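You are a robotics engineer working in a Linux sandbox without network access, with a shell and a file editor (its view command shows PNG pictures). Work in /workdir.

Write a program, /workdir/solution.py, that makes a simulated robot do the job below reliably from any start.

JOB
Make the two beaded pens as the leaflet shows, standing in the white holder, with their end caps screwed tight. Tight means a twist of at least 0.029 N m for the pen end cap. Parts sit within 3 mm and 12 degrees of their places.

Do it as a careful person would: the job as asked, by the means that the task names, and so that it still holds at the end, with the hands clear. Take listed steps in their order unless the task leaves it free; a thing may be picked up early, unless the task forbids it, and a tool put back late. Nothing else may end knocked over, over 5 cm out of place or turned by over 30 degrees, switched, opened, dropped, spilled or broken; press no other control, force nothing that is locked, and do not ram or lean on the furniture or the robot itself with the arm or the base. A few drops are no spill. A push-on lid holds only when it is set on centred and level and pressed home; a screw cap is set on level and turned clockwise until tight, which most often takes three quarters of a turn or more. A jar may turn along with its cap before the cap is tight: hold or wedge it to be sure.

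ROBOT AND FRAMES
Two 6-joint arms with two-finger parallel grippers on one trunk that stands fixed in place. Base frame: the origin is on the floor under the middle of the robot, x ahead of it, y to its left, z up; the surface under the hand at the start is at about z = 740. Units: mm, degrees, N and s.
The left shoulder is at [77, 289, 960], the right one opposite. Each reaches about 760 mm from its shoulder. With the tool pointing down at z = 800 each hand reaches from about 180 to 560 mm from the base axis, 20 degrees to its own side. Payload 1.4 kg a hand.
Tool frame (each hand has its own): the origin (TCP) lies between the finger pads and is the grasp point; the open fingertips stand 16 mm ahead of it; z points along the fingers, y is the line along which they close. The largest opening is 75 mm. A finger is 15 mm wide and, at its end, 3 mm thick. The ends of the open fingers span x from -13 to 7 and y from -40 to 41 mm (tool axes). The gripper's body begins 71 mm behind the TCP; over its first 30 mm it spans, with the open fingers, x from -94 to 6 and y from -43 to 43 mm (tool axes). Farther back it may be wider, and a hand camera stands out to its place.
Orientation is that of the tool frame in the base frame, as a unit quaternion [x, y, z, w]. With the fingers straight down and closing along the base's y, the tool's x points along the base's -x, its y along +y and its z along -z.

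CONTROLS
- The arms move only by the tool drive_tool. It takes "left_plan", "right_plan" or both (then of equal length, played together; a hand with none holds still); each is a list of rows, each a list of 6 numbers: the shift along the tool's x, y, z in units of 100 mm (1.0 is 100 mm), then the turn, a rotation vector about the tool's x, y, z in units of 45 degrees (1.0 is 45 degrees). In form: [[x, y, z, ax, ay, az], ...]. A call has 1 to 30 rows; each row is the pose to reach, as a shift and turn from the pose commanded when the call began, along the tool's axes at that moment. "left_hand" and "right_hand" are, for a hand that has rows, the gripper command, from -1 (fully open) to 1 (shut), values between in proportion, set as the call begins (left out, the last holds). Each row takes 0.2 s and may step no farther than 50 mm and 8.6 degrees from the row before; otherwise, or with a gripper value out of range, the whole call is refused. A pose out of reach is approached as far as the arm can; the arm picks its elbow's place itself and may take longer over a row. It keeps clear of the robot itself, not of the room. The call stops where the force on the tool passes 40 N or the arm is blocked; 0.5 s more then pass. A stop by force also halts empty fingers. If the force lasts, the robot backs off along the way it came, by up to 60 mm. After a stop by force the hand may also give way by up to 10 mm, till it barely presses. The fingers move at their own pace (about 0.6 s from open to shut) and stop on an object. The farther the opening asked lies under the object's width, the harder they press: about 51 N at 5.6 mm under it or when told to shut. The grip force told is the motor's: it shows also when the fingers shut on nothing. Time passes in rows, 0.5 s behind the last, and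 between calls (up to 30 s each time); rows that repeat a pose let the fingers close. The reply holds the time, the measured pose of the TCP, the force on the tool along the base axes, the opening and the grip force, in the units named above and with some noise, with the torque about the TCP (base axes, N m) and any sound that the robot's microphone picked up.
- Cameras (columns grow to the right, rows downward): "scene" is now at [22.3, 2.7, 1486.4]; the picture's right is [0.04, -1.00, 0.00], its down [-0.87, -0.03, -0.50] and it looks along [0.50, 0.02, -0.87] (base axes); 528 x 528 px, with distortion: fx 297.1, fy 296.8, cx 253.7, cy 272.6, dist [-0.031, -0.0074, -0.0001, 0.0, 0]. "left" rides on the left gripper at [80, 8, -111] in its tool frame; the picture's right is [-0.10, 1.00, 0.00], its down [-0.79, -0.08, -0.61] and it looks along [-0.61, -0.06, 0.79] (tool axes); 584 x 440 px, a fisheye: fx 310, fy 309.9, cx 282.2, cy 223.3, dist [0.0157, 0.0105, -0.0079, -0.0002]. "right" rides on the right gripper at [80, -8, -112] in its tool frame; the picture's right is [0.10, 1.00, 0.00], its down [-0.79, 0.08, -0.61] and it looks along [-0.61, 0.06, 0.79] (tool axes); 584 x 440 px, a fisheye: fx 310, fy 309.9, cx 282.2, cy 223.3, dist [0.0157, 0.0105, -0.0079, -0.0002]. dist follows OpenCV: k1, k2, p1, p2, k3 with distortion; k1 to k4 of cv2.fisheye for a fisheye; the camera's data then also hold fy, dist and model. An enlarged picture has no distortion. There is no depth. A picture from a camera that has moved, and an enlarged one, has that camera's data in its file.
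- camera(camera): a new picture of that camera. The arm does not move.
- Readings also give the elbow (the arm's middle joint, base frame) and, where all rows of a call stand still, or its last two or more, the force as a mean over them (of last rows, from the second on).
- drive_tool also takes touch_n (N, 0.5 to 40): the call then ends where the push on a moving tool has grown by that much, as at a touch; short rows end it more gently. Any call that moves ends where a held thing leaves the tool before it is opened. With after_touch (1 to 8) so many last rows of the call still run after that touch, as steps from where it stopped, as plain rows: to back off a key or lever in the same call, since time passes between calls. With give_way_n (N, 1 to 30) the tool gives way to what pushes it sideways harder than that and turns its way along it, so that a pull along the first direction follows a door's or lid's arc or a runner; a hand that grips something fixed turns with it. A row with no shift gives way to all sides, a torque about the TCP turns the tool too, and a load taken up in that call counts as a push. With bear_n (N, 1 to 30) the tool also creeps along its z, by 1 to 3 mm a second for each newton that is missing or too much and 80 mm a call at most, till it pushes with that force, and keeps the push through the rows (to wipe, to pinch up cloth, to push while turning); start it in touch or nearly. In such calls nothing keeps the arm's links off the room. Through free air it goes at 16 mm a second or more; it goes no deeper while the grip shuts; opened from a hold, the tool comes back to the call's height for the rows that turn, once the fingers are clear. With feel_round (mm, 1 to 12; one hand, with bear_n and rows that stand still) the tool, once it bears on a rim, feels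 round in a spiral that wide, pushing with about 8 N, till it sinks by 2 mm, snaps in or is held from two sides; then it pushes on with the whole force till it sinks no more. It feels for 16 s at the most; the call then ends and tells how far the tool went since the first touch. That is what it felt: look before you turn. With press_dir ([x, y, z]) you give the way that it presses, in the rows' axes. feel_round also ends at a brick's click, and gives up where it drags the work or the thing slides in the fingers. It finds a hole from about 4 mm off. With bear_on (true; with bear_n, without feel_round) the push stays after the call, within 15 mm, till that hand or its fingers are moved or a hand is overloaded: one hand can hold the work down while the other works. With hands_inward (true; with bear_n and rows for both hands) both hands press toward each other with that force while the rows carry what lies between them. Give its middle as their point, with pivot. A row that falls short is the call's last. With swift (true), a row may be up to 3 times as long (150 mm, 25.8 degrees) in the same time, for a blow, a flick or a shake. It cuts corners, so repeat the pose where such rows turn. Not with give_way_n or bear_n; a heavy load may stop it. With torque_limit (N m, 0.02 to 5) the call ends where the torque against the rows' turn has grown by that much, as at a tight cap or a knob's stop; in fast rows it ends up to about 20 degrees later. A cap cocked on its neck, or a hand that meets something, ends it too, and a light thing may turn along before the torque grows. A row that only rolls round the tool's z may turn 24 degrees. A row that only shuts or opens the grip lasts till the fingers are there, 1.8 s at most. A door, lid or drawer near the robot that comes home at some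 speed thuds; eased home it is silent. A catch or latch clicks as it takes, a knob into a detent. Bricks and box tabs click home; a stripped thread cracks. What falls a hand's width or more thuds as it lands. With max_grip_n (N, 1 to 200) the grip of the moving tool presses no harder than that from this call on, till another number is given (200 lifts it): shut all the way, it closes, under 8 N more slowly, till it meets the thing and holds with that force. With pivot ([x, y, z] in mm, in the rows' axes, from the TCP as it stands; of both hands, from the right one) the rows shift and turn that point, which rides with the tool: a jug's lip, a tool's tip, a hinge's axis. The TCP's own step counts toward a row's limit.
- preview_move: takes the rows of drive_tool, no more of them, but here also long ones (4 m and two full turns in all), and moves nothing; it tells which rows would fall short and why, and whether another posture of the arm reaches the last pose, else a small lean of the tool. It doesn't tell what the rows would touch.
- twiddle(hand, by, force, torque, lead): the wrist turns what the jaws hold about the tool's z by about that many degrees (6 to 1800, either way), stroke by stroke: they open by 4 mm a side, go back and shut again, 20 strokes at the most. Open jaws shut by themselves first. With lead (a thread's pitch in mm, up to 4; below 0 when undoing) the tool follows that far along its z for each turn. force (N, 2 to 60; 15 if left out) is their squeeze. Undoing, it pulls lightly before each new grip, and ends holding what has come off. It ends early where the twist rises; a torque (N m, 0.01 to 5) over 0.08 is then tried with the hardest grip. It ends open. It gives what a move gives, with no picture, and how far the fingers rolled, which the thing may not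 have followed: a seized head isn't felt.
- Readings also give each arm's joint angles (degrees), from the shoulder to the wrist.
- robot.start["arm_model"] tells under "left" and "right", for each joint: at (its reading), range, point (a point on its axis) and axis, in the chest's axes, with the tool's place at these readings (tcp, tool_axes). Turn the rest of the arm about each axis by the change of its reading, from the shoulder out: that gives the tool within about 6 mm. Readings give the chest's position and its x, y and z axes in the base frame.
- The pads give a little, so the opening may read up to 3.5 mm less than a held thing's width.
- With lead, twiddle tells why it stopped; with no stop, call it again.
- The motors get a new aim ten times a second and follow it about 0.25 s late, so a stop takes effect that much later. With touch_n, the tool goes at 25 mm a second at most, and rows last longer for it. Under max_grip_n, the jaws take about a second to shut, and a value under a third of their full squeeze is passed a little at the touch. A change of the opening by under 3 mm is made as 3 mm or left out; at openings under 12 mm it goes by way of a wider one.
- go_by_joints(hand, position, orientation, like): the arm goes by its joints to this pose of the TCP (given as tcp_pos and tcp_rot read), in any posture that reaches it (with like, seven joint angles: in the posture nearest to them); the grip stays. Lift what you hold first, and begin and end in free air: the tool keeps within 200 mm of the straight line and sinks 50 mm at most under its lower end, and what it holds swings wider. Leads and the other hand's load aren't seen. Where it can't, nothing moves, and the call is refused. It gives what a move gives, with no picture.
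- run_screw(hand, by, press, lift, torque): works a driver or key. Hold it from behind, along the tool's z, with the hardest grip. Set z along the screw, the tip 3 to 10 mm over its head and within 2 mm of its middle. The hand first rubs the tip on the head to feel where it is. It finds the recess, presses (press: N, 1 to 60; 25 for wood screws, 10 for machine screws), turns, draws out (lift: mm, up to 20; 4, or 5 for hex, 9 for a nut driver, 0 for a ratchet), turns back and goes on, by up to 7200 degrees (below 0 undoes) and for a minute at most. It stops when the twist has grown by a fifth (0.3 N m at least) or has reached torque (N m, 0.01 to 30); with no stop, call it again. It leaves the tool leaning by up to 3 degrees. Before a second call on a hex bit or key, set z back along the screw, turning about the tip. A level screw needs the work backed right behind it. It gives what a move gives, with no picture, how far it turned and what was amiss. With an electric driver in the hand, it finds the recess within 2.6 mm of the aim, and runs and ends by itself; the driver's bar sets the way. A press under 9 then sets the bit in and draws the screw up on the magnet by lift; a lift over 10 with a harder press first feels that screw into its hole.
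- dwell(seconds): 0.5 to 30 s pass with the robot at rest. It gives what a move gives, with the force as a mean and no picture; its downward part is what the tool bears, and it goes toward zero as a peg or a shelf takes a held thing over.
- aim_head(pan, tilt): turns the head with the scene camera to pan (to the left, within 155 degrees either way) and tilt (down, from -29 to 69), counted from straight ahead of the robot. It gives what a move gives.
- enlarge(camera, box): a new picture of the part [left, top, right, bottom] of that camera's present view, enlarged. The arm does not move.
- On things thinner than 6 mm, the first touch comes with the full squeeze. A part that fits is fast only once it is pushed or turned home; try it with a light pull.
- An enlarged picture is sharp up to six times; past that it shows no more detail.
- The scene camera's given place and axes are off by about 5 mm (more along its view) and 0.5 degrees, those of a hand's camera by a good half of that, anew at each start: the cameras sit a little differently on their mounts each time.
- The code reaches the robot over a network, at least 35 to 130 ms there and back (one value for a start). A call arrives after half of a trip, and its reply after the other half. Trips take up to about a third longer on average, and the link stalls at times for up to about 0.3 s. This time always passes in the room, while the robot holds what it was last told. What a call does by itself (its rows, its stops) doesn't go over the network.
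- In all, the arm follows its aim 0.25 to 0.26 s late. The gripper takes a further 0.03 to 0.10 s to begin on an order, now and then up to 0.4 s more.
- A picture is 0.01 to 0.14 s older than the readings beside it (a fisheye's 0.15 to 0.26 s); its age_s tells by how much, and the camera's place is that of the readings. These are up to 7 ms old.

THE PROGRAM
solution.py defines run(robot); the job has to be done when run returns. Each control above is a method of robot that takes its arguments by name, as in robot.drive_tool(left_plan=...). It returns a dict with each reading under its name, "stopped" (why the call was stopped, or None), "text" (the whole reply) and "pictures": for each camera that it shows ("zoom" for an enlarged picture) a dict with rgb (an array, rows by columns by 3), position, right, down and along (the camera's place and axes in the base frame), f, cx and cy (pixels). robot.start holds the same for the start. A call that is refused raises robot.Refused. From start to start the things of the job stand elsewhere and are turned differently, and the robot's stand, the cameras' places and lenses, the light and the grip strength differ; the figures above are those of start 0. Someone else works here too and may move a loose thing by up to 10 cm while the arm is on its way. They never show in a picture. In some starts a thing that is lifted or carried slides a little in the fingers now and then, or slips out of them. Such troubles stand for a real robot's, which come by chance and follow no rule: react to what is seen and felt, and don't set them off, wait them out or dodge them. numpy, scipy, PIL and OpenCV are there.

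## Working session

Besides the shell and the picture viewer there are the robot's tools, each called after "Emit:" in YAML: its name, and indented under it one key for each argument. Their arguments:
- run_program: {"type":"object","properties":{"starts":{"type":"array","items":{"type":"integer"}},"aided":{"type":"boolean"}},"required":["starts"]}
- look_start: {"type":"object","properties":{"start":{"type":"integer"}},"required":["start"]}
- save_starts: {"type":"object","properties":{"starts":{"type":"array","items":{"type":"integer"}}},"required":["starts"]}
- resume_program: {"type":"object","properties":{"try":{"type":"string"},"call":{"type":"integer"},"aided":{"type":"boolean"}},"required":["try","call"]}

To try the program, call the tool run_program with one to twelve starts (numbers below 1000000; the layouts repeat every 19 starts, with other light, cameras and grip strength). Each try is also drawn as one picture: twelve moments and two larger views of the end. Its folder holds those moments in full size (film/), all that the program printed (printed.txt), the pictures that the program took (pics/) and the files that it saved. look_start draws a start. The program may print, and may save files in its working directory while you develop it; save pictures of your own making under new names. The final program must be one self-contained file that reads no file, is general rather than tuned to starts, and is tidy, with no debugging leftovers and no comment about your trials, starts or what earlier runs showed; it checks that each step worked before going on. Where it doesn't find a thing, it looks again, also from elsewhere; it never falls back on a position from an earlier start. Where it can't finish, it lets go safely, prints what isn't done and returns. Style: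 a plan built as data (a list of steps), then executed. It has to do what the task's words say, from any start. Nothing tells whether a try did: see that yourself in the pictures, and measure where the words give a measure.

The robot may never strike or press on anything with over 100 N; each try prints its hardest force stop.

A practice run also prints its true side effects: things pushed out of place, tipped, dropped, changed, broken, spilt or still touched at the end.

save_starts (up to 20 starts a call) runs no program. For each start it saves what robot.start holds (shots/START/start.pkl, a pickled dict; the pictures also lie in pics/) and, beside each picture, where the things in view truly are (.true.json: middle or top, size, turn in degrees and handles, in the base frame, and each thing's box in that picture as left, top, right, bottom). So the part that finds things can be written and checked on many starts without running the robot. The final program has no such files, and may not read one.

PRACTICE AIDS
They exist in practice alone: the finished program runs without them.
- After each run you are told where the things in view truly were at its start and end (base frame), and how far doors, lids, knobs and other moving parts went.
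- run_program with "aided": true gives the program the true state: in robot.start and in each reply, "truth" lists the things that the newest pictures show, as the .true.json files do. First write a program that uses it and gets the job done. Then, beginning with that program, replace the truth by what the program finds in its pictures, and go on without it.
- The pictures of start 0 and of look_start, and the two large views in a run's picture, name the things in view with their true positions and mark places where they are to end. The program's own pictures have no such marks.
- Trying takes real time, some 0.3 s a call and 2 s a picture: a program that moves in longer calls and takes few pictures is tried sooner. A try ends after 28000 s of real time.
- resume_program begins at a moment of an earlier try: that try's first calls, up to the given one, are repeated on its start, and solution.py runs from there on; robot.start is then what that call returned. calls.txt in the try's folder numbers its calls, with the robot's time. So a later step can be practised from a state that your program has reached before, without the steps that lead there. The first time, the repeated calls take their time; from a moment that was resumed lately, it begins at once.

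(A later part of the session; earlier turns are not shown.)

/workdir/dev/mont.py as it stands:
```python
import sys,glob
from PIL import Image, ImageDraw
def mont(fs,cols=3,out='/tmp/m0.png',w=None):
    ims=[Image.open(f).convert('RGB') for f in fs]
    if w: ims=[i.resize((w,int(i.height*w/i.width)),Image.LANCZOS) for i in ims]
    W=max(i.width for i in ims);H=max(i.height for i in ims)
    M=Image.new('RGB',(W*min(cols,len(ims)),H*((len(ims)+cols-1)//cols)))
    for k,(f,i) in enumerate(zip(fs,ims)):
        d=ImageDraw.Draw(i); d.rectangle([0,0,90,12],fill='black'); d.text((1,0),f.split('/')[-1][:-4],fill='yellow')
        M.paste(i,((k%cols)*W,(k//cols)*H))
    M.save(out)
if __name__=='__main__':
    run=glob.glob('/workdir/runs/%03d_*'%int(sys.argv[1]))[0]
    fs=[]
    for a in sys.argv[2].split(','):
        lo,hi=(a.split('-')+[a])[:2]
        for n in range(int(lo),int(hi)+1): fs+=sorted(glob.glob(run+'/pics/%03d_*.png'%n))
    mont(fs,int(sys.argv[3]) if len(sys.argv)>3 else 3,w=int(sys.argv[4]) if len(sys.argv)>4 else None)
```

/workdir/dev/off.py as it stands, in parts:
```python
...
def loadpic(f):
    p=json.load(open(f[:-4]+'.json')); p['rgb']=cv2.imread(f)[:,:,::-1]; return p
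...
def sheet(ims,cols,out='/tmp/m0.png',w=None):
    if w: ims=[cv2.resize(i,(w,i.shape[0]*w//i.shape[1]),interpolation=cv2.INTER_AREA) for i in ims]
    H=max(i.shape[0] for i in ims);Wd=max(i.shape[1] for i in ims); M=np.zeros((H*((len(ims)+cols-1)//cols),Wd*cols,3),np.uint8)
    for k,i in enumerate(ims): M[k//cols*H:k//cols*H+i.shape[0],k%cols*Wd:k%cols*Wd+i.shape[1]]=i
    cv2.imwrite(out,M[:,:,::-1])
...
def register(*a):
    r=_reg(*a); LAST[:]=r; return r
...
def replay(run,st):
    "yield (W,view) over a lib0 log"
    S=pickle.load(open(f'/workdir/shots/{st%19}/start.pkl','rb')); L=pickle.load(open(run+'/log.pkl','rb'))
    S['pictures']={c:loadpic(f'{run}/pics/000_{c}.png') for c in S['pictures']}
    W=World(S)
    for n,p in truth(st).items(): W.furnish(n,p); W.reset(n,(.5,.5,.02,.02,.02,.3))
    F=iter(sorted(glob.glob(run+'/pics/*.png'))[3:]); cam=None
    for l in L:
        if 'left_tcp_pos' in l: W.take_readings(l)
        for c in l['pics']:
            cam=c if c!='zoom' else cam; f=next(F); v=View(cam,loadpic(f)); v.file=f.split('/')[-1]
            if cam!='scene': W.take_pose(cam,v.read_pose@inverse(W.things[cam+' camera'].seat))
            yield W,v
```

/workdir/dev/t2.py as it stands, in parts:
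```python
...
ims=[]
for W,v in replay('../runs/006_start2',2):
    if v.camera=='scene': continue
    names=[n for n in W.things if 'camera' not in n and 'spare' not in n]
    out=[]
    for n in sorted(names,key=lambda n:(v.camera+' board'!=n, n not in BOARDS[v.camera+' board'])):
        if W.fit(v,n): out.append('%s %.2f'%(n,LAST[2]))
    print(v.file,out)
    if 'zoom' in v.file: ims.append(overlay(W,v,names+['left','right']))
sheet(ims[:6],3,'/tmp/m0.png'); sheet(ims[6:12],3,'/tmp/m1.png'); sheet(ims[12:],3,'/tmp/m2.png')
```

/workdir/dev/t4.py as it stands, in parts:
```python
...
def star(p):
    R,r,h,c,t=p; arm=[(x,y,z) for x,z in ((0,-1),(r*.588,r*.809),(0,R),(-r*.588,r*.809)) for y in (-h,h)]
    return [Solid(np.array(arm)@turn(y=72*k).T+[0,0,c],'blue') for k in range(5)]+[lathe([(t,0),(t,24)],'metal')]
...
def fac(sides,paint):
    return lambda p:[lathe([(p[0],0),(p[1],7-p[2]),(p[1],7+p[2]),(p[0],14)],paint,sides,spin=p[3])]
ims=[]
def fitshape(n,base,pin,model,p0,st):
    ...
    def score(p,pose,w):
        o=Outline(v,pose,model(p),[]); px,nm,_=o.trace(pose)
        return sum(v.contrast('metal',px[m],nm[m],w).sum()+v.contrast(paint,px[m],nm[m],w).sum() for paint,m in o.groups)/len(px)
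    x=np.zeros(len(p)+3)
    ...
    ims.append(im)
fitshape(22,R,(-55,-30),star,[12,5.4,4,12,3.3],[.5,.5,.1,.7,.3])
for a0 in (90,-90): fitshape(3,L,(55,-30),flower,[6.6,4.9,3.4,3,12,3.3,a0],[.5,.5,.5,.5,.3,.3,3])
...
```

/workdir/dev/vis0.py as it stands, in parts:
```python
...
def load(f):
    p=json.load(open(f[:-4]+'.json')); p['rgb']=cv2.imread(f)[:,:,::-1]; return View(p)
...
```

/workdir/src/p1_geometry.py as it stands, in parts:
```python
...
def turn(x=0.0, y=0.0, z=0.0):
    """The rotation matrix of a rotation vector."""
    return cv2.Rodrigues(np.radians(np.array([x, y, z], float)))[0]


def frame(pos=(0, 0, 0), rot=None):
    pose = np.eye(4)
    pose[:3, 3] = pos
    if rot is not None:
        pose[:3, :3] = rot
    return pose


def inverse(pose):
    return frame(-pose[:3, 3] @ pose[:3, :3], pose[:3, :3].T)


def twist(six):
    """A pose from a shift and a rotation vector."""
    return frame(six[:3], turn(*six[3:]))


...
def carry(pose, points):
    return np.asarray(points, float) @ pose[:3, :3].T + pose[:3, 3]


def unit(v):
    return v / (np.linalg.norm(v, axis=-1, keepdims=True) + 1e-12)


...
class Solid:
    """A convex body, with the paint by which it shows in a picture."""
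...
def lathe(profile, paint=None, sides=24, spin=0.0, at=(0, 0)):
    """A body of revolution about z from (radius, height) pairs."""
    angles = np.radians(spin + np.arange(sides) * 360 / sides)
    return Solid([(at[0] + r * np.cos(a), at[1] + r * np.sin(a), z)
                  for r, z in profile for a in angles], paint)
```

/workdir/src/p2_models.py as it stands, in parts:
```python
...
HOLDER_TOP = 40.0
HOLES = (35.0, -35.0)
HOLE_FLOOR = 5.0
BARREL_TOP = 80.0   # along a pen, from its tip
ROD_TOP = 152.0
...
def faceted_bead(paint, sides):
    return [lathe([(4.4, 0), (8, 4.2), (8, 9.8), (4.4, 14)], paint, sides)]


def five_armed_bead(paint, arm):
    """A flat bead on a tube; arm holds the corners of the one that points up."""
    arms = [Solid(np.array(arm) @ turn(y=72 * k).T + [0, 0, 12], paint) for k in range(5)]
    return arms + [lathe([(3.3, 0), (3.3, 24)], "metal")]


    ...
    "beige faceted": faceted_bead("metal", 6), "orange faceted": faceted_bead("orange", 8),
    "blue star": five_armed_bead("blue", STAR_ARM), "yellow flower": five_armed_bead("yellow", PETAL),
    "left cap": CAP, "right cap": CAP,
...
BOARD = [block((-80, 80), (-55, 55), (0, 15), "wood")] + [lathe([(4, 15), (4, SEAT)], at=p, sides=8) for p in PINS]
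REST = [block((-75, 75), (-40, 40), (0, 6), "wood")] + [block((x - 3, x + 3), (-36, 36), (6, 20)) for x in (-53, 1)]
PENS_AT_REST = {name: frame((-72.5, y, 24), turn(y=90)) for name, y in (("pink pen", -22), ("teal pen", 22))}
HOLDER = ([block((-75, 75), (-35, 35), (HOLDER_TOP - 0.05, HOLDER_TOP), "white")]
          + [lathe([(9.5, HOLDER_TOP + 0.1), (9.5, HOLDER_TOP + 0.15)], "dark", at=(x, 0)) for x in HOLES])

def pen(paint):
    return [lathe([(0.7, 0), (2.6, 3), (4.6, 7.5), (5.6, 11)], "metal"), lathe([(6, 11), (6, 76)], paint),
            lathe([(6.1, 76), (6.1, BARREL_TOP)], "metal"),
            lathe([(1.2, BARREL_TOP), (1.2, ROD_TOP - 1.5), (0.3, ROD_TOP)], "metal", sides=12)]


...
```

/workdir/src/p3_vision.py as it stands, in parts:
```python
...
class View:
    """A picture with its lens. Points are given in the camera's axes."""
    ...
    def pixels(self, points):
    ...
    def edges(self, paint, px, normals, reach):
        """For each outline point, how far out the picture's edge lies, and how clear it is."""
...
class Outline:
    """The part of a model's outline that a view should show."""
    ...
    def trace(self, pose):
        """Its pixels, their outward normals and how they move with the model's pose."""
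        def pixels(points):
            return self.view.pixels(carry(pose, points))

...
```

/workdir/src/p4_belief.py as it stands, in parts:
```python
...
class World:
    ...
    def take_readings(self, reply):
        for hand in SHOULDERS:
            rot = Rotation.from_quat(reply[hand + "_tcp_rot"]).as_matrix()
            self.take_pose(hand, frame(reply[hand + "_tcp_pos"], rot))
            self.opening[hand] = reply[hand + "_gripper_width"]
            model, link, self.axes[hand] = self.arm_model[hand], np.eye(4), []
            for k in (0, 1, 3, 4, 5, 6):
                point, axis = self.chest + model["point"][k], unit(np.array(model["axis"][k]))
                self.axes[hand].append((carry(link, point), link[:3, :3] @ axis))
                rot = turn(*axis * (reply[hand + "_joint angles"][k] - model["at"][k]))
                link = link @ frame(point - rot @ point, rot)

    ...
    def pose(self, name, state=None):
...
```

View /tmp/m0.png

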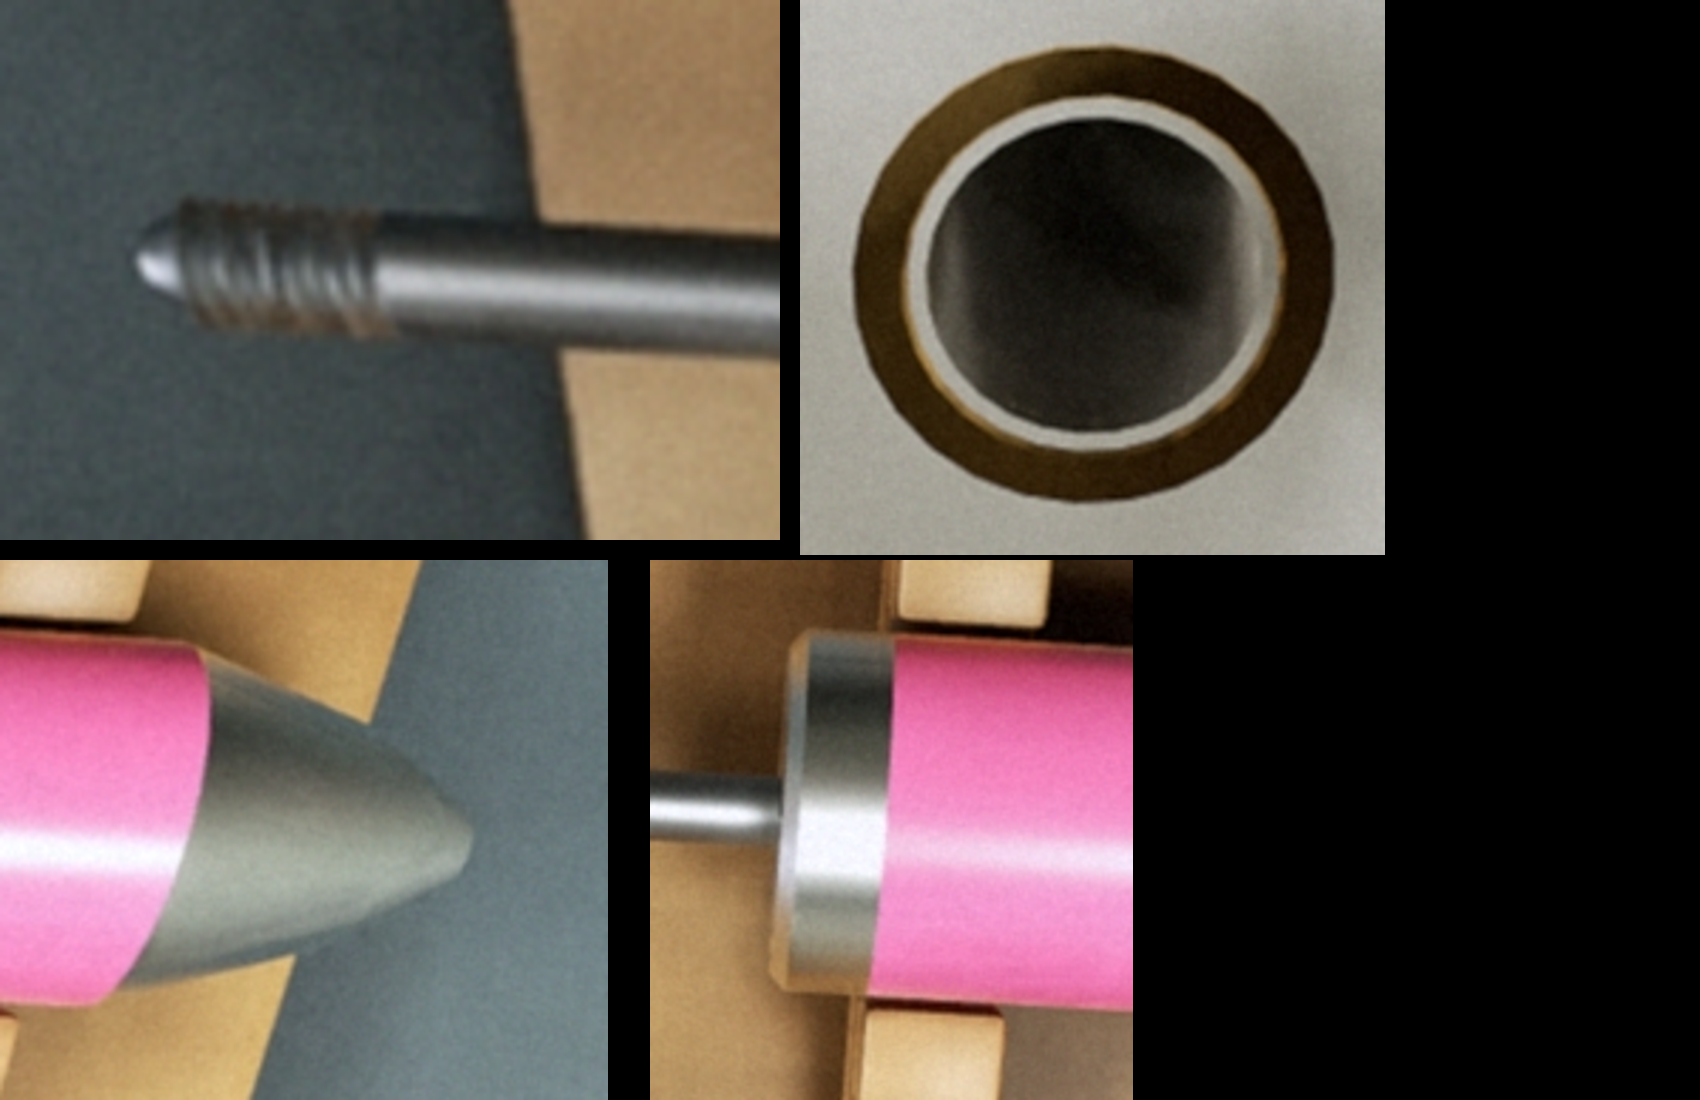

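```bash
cd /workdir/dev; sed -i 's/px\[m\],nm\[m\]/px[m][None],nm[m][None]/g' t4.py; time python3 t4.py
```

```text
left board 0.5523723860864778
right board 0.8370272258093273
22 -1.001329137637466 [-0.42  0.28 -0.47] [10.16  5.28  3.9  10.99  3.42]
3 -0.3459058865380029 [ 0.59 -0.56  1.01] [ 4.98  3.96  3.59  2.49 12.39  3.79 94.7 ]
3 -0.29815156930119857 [ 1.07 -0.71 -0.59] [  6.01   4.83   3.75   3.04  12.32   3.6  -90.06]
21 -1.1560036736779997 [-0.04  0.4  -0.34] [4.6  8.58 2.9  2.22]
21 -0.8964787551576545 [-0.33 -1.01  1.06] [ 3.9   7.91  3.01 39.2 ]
6 -1.1040569082440685 [-0.31 -2.19  0.02] [ 4.59  8.3   2.97 -0.77]
real	0m21.680s
user	0m22.024s
sys	0m0.140s
```

View /tmp/m0.png

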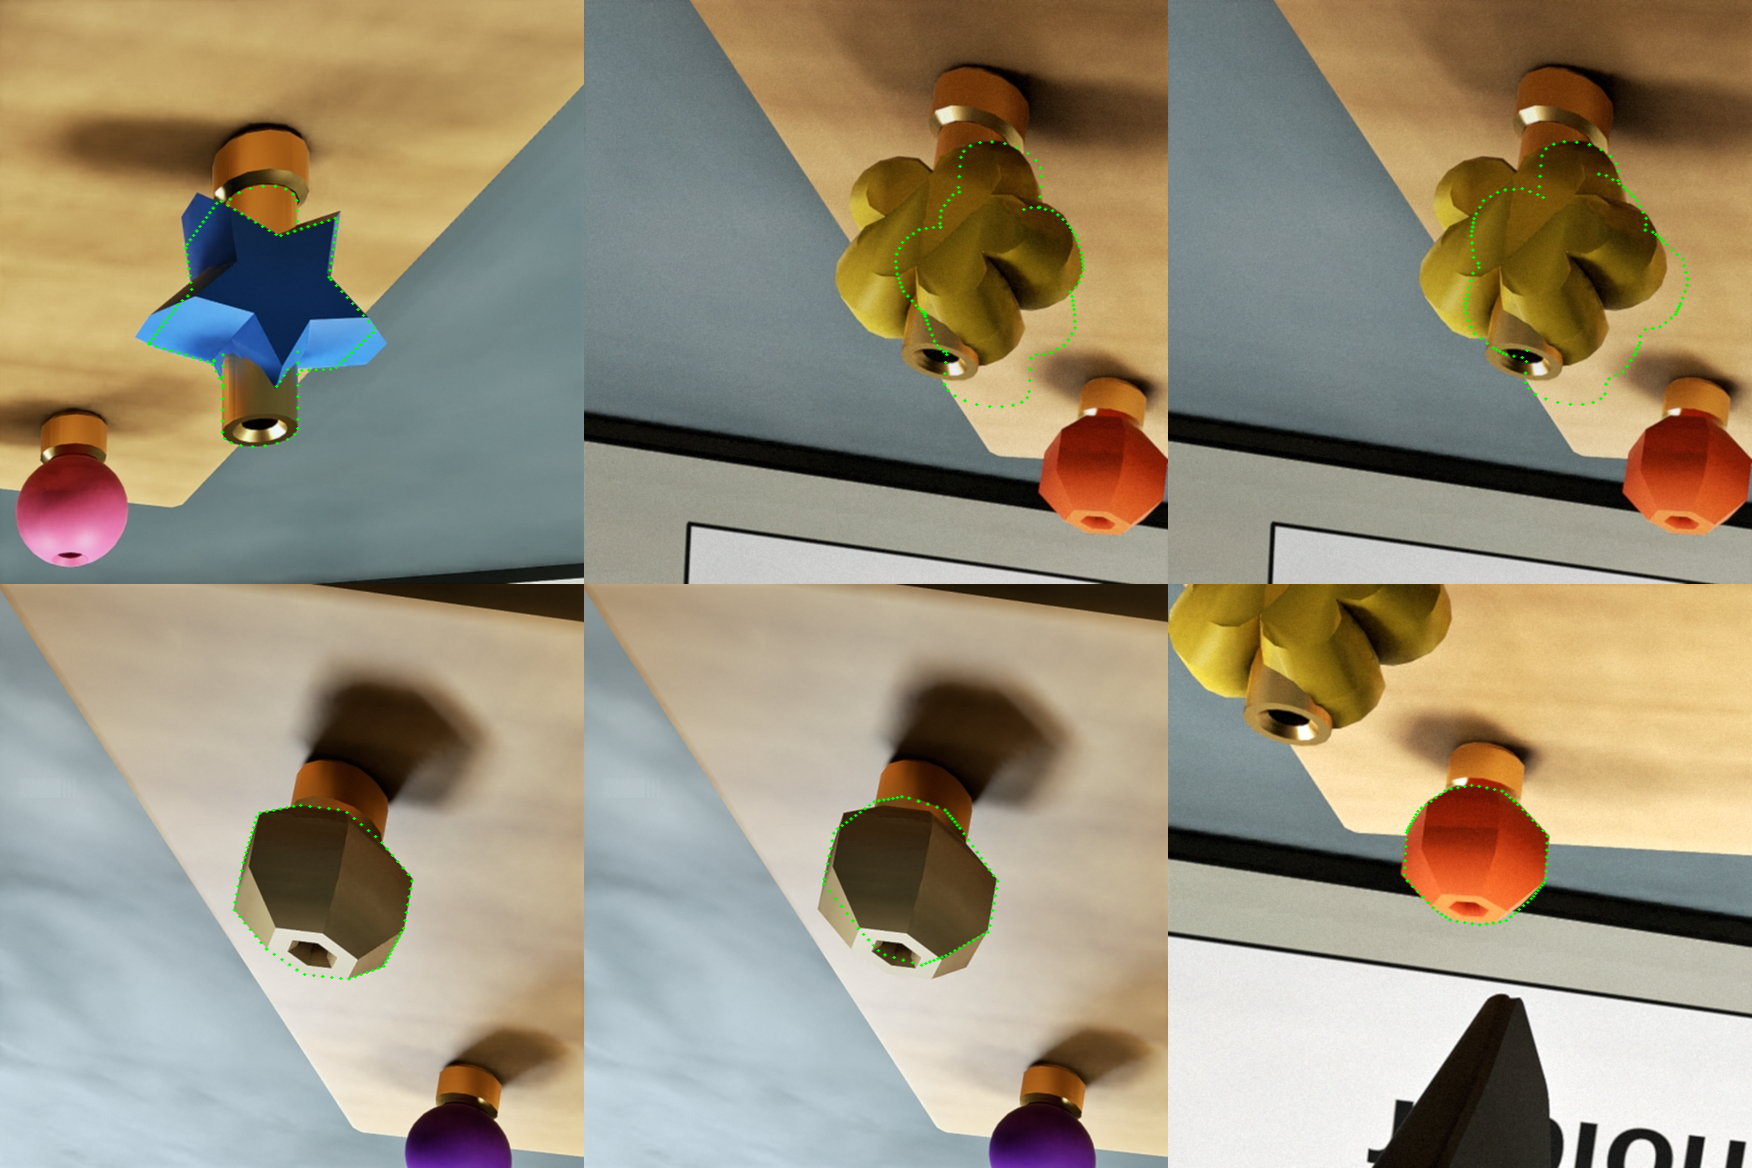

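```bash
cd /workdir/dev; python3 - <<'EOF'
s=open('t4.py').read()
s=s.replace("""    R,r,h,c,t=p; arm=[(x,y,z) for x,z in ((0,-1),(r*.588,r*.809),(0,R),(-r*.588,r*.809)) for y in (-h,h)]""",
"""    R,r,h,c,t,f,m=p; arm=[(x*k,y,z*k) for x,z in ((0,-1),(r*.588,r*.809),(0,R),(-r*.588,r*.809)) for y,k in ((-h,f),(-m,1),(m,1),(h,f))]""")
s=s[:s.index('fitshape(22')]+"""
for W,v in replay('../runs/006_start2',2):
    for n in ['left board','green round','left cap','white round','orange faceted']: W.fit(v,n)
    L=inverse(W.pose('left camera'))@W.pose('left board'); break
fitshape(22,R,(-55,-30),star,[12,6,4,11.5,3.4,.8,1],[.5,.5,.1,.7,.3,.08,.7])
for a0 in (90,-90): fitshape(3,L,(55,-30),flower,[7,4.5,3.2,2.6,12,3.4,a0],[.5,.5,.5,.5,.3,.3,3])
fitshape(21,R,(55,-30),fac(6,'metal'),[4.4,8,2.8,0],[.5,.3,.5,10])
fitshape(6,L,(55,30),fac(8,'orange'),[4.4,8,2.8,0],[.5,.3,.5,10])
sheet(ims[:3],3)
"""
open('t4.py','w').write(s)
EOF
time python3 t4.py
```

```text
left board 0.5523723860864778
right board 0.8370272258093273
22 -1.2763413231043295 [-0.38  0.15 -0.04] [12.31  6.19  4.02 11.13  3.44  0.82  1.41]
3 -0.4141466759265069 [ 0.05 -0.57 -1.14] [ 5.78  5.2   3.01  2.35 12.87  4.05 94.67]
3 -0.9057609884648292 [ 0.81 -1.14 -0.75] [  7.19   4.87   4.38   2.31  12.08   3.51 -90.45]
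21 -1.1560036736779997 [-0.04  0.4  -0.34] [4.6  8.58 2.9  2.22]
6 -1.1177042700319857 [ 0.38 -0.17 -0.5 ] [ 4.69  8.32  3.12 -5.1 ]
real	0m22.258s
user	0m22.823s
sys	0m0.155s
```

View /tmp/m0.png

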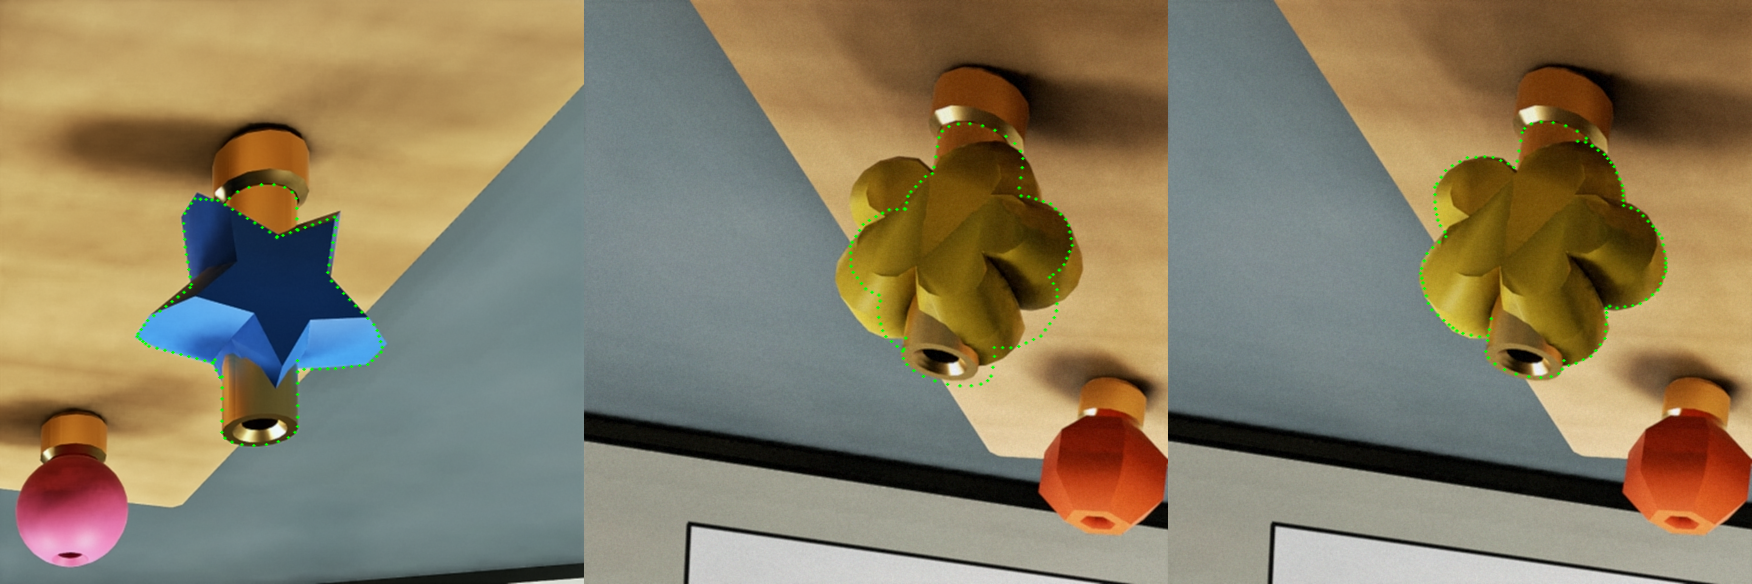

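```bash
cd /workdir; python3 - <<'EOF'
s=open('src/p2_models.py').read()
s=s.replace("HOLES = (35.0, -35.0)","HOLES = (40.0, -40.0)")
s=s.replace("[lathe([(4.4, 0), (8, 4.2), (8, 9.8), (4.4, 14)], paint, sides)]","[lathe([(4.5, 0), (8.2, 4.1), (8.2, 9.9), (4.5, 14)], paint, sides)]")
a=s.index("def five_armed_bead"); b=s.index("CAP = ")
s=s[:a]+'''def five_armed_bead(paint, arm, spin, height):
    """A flat bead on a tube; arm holds the corners of one arm, pointing up from the middle."""
    arms = [Solid(np.array(arm) @ turn(y=spin + 72 * k).T + [0, 0, height], paint) for k in range(5)]
    return arms + [lathe([(3.45, 0), (3.45, 24)], "metal")]


STAR_ARM = [(x * k, y, z * k) for x, z in ((0, -1), (3.6, 4.95), (0, 12.2), (-3.6, 4.95))
            for y, k in ((-4, 0.82), (-1.4, 1), (1.4, 1), (4, 0.82))]
PETAL = [(r * np.cos(a), y, 7.15 + r * np.sin(a)) for a in np.arange(12) * np.pi / 6
         for r, y in ((4.85, 0), (4.3, -2.3), (4.3, 2.3))] + [(0, -4, 0), (0, 4, 0), (0, 0, -1)]
'''+s[b:]
s=s.replace('''"blue star": five_armed_bead("blue", STAR_ARM), "yellow flower": five_armed_bead("yellow", PETAL),''','''"blue star": five_armed_bead("blue", STAR_ARM, 0, 11.3),
    "yellow flower": five_armed_bead("yellow", PETAL, -90, 12),''')
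s=s.replace("for x in (-53, 1)]","for x in (-55, 0)]").replace("(6, 20))","(6, 18))").replace("(-72.5, y, 24)","(-73, y, 24)")
s=s.replace("[(9.5, HOLDER_TOP + 0.1), (9.5, HOLDER_TOP + 0.15)]","[(8.9, HOLDER_TOP + 0.1), (8.9, HOLDER_TOP + 0.15)]")
s=s.replace("[(0.7, 0), (2.6, 3), (4.6, 7.5), (5.6, 11)]","[(0.9, 0), (3.3, 4), (5.9, 12)]").replace("[(6, 11), (6, 76)]","[(6, 12), (6, 76)]")
s=s.replace("[(6.1, 76), (6.1, BARREL_TOP)]","[(6, 76), (6, 79.4), (5.4, BARREL_TOP)]")
s=s.replace("[(1.2, BARREL_TOP), (1.2, ROD_TOP - 1.5), (0.3, ROD_TOP)]","[(1.05, BARREL_TOP), (1.05, ROD_TOP - 1.1), (0.3, ROD_TOP)]")
open('src/p2_models.py','w').write(s)
EOF
cat dev/e1.py | head -60; ls runs/004_start2/pics | grep png | tr '\n' ' '; python3 dev/mont.py 6 24-37 5 350
```

```text
def run(robot):
    g=Rig(robot); h='right'
    t0=time.time()
    r=g.move(h,[440,-175,850],down(0))
    print(r['text']); print(r['pictures'].keys(), time.time()-t0)
    g.show(h)
    p=g.cam(h); print({k:v for k,v in p.items() if k!='rgb'},time.time()-t0)
    g.zoom(h,292,150,110)
    g.grip(h,30); g.show(h); g.cam(h)
    g.grip(h,15); g.show(h); g.cam(h)
    g.grip(h,0); g.show(h); g.cam(h); g.zoom(h,282,200,50)
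    print(time.time()-t0)
    g.move(h,[450,-50,920],down(0))
    c=g.cmd[h][0].copy()
    for ax in range(3):
        for d in [1]*8+[-1]*16+[1]*8:
            c[ax]+=d
            g.move(h,c,hold=1,tag='st%d'%ax)
    print(time.time()-t0)
    g.save()
000_left.png 000_right.png 000_scene.png 002_right.png 003_zoom.png 006_right.png 008_right.png 010_right.png 011_zoom.png 
```

View /tmp/m0.png

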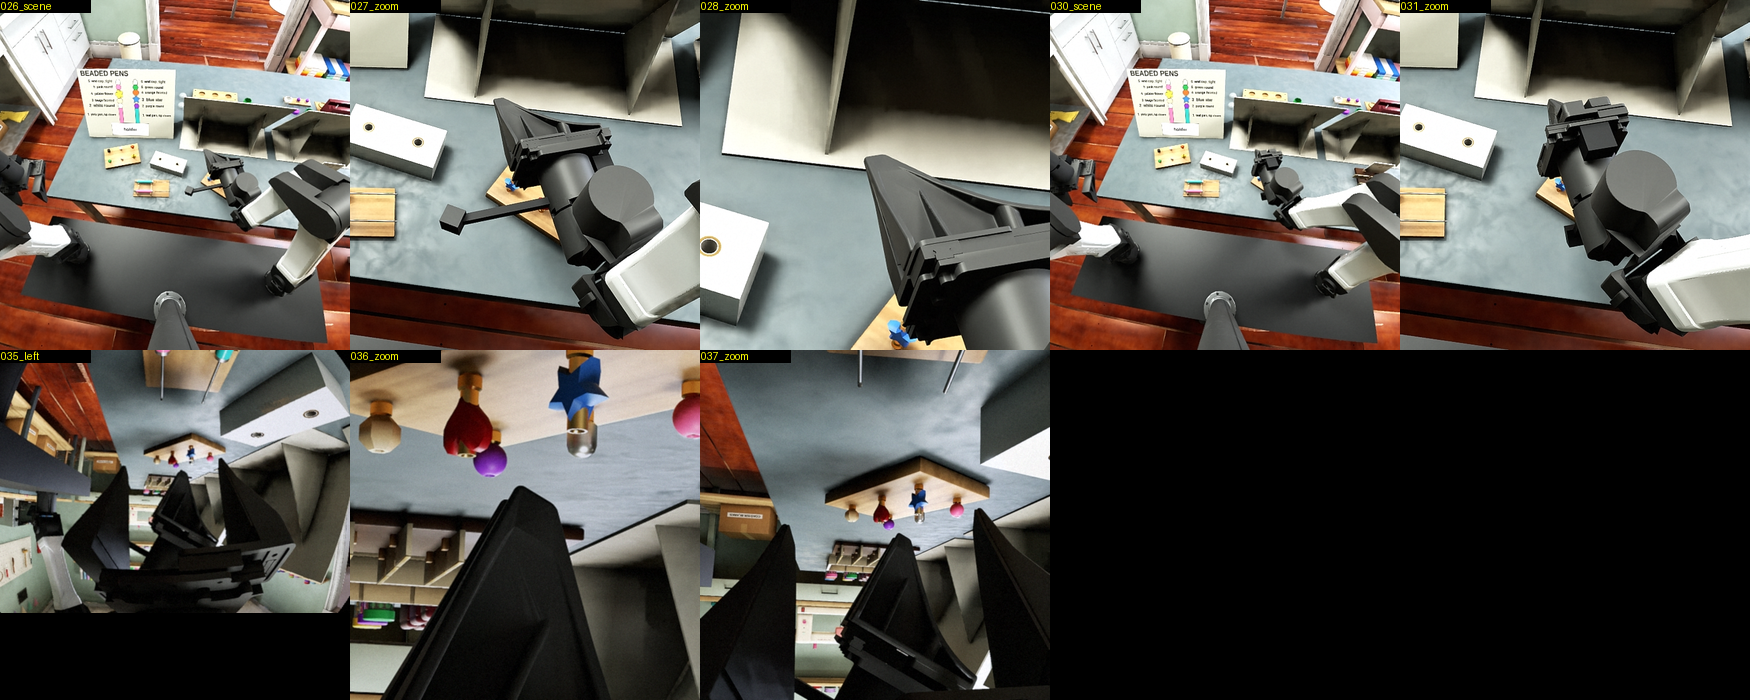

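```bash
cd /workdir/dev; python3 - <<'EOF'
from off import *
ims=[]
for f in ['004_start2/pics/003_zoom.png','004_start2/pics/011_zoom.png','006_start2/pics/006_zoom.png']:
    im=loadpic('../runs/'+f)['rgb']; ims.append((255*(im/255.)**.5).astype(np.uint8))
for f in ['006','008','010']:
    im=loadpic('../runs/004_start2/pics/%s_right.png'%f)['rgb'][160:306,209:355]; ims.append(cv2.resize((255*(im/255.)**.5).astype(np.uint8),None,fx=4,fy=4,interpolation=cv2.INTER_CUBIC))
sheet(ims,3)
L=pickle.load(open('../runs/004_start2/log.pkl','rb'))
print([(l['tag'],l.get('right_gripper_width')) for l in L[:11]])
EOF
```

```text
[('', 75.1), ('cam', None), ('zoom', None), ('', 30.3), ('cam', None), ('', 15.5), ('cam', None), ('', 0.0), ('cam', None), ('zoom', None), ('', 0.0)]
```

View /tmp/m0.png

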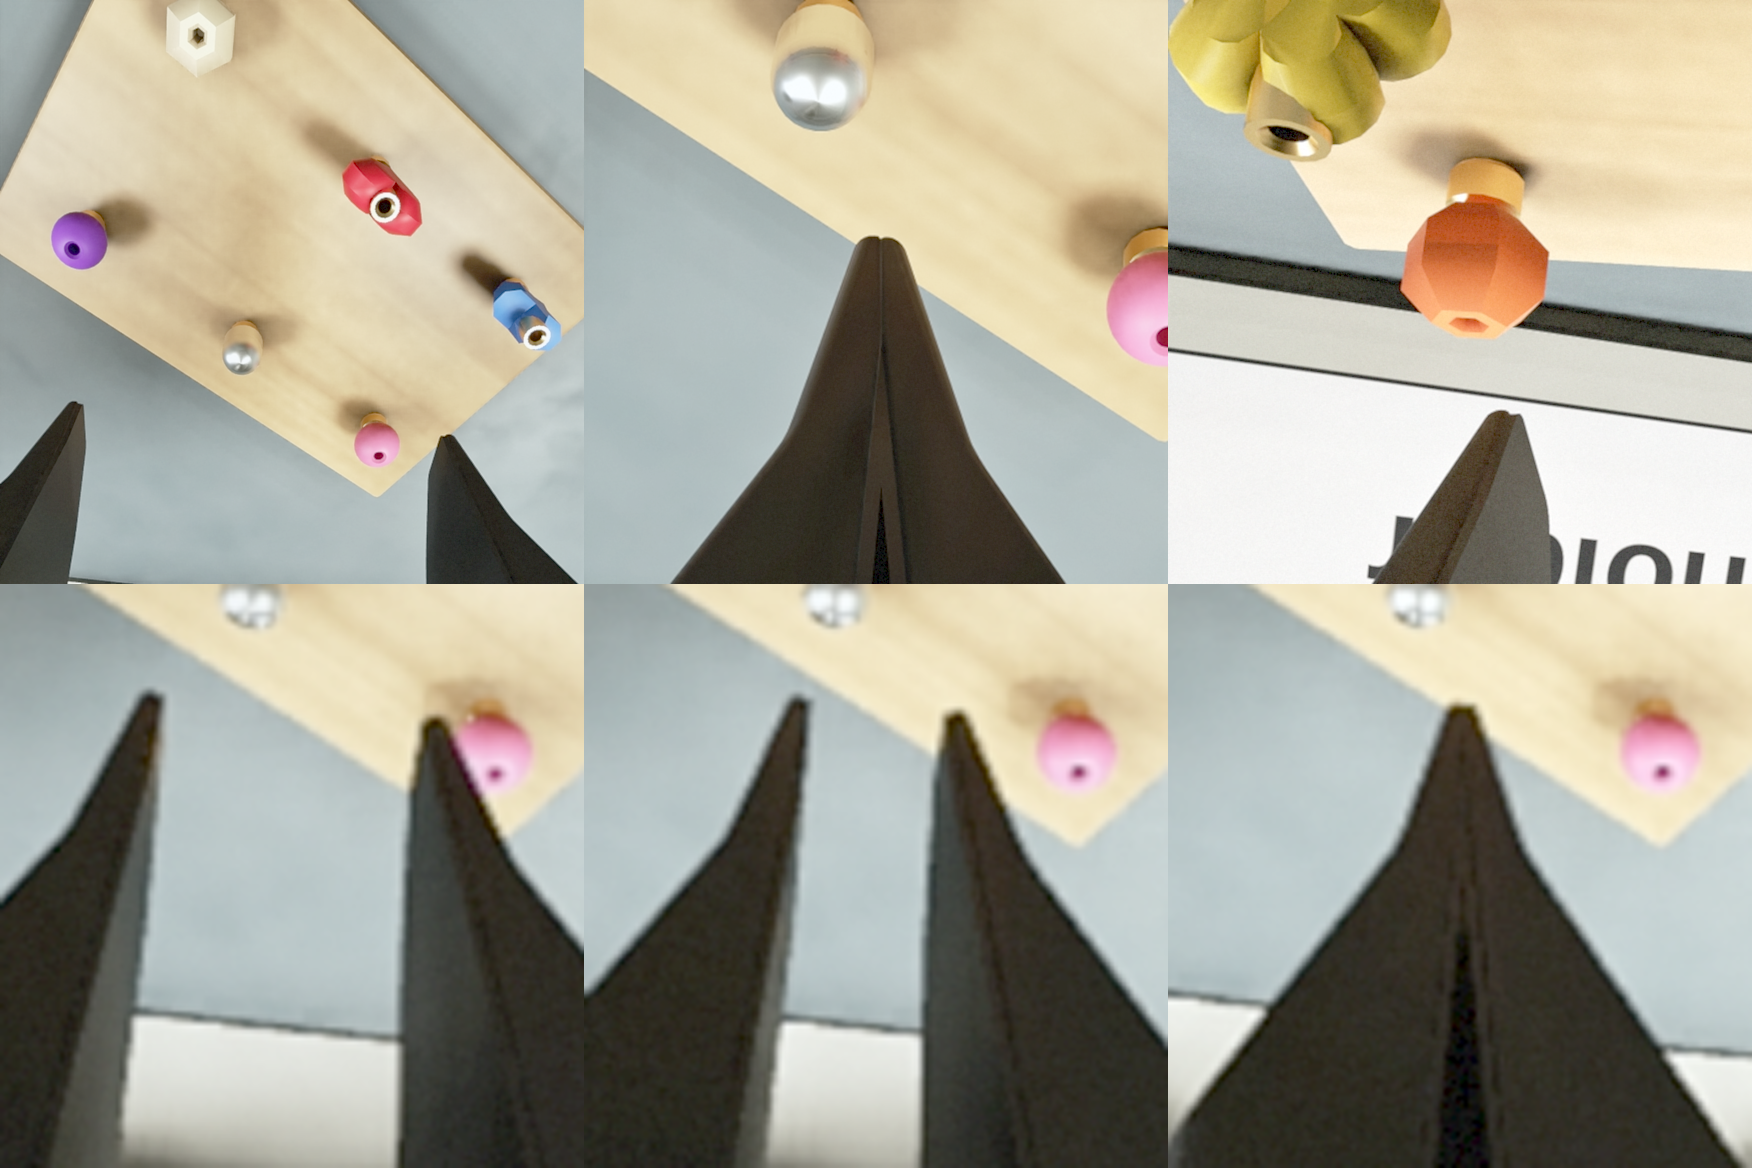

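```bash
cd /workdir/dev; cat > t5.py <<'EOF'
from off import *
from scipy.optimize import least_squares
rng=np.random.default_rng(0)
data=[] # (group, view, mount, opening)
def mount(S,h): 
    return inverse(frame(S[h+'_tcp_pos'],Rotation.from_quat(S[h+'_tcp_rot']).as_matrix()))@View(h,S['pictures'][h]).read_pose
for s in range(19):
    S=pickle.load(open(f'../shots/{s}/start.pkl','rb'))
    for h in SHOULDERS:
        if 'rgb' not in S['pictures'][h]: S['pictures'][h]=loadpic(f'../shots/{s}/pics/000_{h}.png')
        M=mount(S,h); data.append(((s,h),View(h,S['pictures'][h]),M,S[h+'_gripper_width']))
        if s==2 and h=='right':
            for f,w in (('003_zoom',75.1),('006_right',30.3),('008_right',15.5),('010_right',0),('011_zoom',0)): data.append(((s,h),View(h,loadpic(f'../runs/004_start2/pics/{f}.png')),M,w))
        if s==2 and h=='left':
            for f in ('006_zoom','013_zoom'): data.append(((s,h),View(h,loadpic(f'../runs/006_start2/pics/{f}.png')),M,75.1))
def pts(p,w,side):
    x0,x1,t0,zk,x0k,x1k,t1,x0m,t2,g=p
    secs=[(16,x0,x1-.8,t0*.8),(15,x0-.8,x1,t0),(4,x0m,x1+(x1k-x1)*12/(16-zk),t0+(t1-t0)*12/(16-zk)),(zk,x0k,x1k,t1)]
    R=[[(x,side*(w/2+g+y),z) for x in (a,b) for y in (0,t)] for z,a,b,t in secs]
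    R2=[(x,side*(w/2+g+y),-40) for x in (x0k-20,x1k) for y in (0,t2)]
    return np.array(sum(R,[])),np.array(R[-1]+R2)
def model(p,w): 
    out=[]
    for s in (-1,1): a,b=pts(p,w,s); out+=[Solid(a,'black'),Solid(b,'black')]
    return out
p=np.array([-4,5,2,-14,-26,7.5,6.7,-14,20,0.]); p0=p.copy()
G=sorted({d[0] for d in data}); off={g:np.zeros(6) for g in G}
sig=np.array([2.5,2.5,4,.3,.3,.3])
for it in range(3):
    obs=[]
    for g,v,M,w in data:
        pose=inverse(M@twist(off[g]))
        cov=np.diag(np.array([2.5,2.5,3,.1,.1,.1])**2)*(1 if it==0 else .2)
        d,info,f=register(v,pose,cov,model(p,w),[],rng); pose=pose@twist(d)
        o=Outline(v,pose,model(p,w),[]); px,nm,_=o.trace(pose); gap,cl=v.edges('black',px,nm,3*v.focal[0]/310)
        k=(cl>.7)&(o.points[:,2]>-33)
        if f>.3 and k.sum()>15: obs.append((g,v,M,w,(px+nm*gap[:,None])[k]))
    def res1(p,ob,o):
        g,v,M,w,q=ob; pose=inverse(M@twist(o)); D=[]
        for s in (-1,1):
            for P in pts(p,w,s):
                u=v.pixels(carry(pose,P)); H=u[cv2.convexHull(np.float32(u),returnPoints=False)[:,0]]
                e=unit(np.roll(H,-1,0)-H); n=np.c_[e[:,1],-e[:,0]]; n*=np.sign(((H-H.mean(0))*n).sum(1))[:,None]
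                D.append((q@n.T-(H*n).sum(1)).max(1))
        return np.min(D,0)/(.4+.3*v.focal[0]/310)
    def res(x): return np.concatenate([res1(x[:10],ob,x[10+6*G.index(ob[0]):][:6]) for ob in obs]+[(x[10:].reshape(-1,6)/sig).ravel(),(x[:10]-p0)/5])
    x=np.r_[p,np.concatenate([off[g] for g in G])]
    Sp=[]
    for ob in obs: r=np.zeros((len(ob[4]),len(x))); r[:,:10]=1; r[:,10+6*G.index(ob[0]):][:,:6]=1; Sp.append(r)
    Sp+=[np.eye(len(x))[10:],np.eye(len(x))[:10]]
    s=least_squares(res,x,jac_sparsity=np.vstack(Sp),loss='soft_l1',max_nfev=25,diff_step=None); p=s.x[:10]
    off={g:s.x[10+6*k:][:6] for k,g in enumerate(G)}
    O=np.array([off[g] for g in {ob[0] for ob in obs}]); print(len(obs),p,np.median(np.abs(s.fun)),O.mean(0),O.std(0))
print(off[2,'left'],off[2,'right'])
ims=[]
for g,v,M,w in data:
    if g[0]==2 and v.focal[0]>400:
        pose=inverse(M@twist(off[g])); o=Outline(v,pose,model(p,w),[]); im=(v.rgb**.5*255).astype(np.uint8).copy()
        for q in v.pixels(carry(pose,o.points)): cv2.circle(im,tuple(int(round(a*16)) for a in q),16,(255,0,0),-1,cv2.LINE_AA,4)
        ims.append(im)
sheet(ims,4,w=440)
EOF
time python3 t5.py
```

```text
45 [ -4.55   6.7    2.3  -12.82 -26.02   8.12   6.   -16.06  17.25   0.08] 0.23269785434885243 [-0.22 -0.03  0.31  0.2   0.04  0.  ] [1.7  1.76 3.01 0.2  0.2  0.22]
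45 [ -4.85   6.66   2.27 -12.29 -25.96   7.99   5.94 -16.27  17.3    0.07] 0.24353234376732757 [-0.18 -0.11  0.55  0.17  0.02  0.01] [1.7  1.79 3.01 0.19 0.2  0.23]
45 [ -4.76   6.63   2.3  -12.34 -25.96   8.01   5.92 -16.23  17.28   0.07] 0.23759966174375385 [-0.18 -0.08  0.53  0.17  0.02  0.01] [1.68 1.79 3.01 0.19 0.21 0.22]
[-2.74 -2.11  0.36  0.1  -0.01 -0.11] [ 0.84 -1.69  0.49  0.62 -0.2  -0.35]
real	0m21.195s
user	0m25.693s
sys	0m0.764s
```

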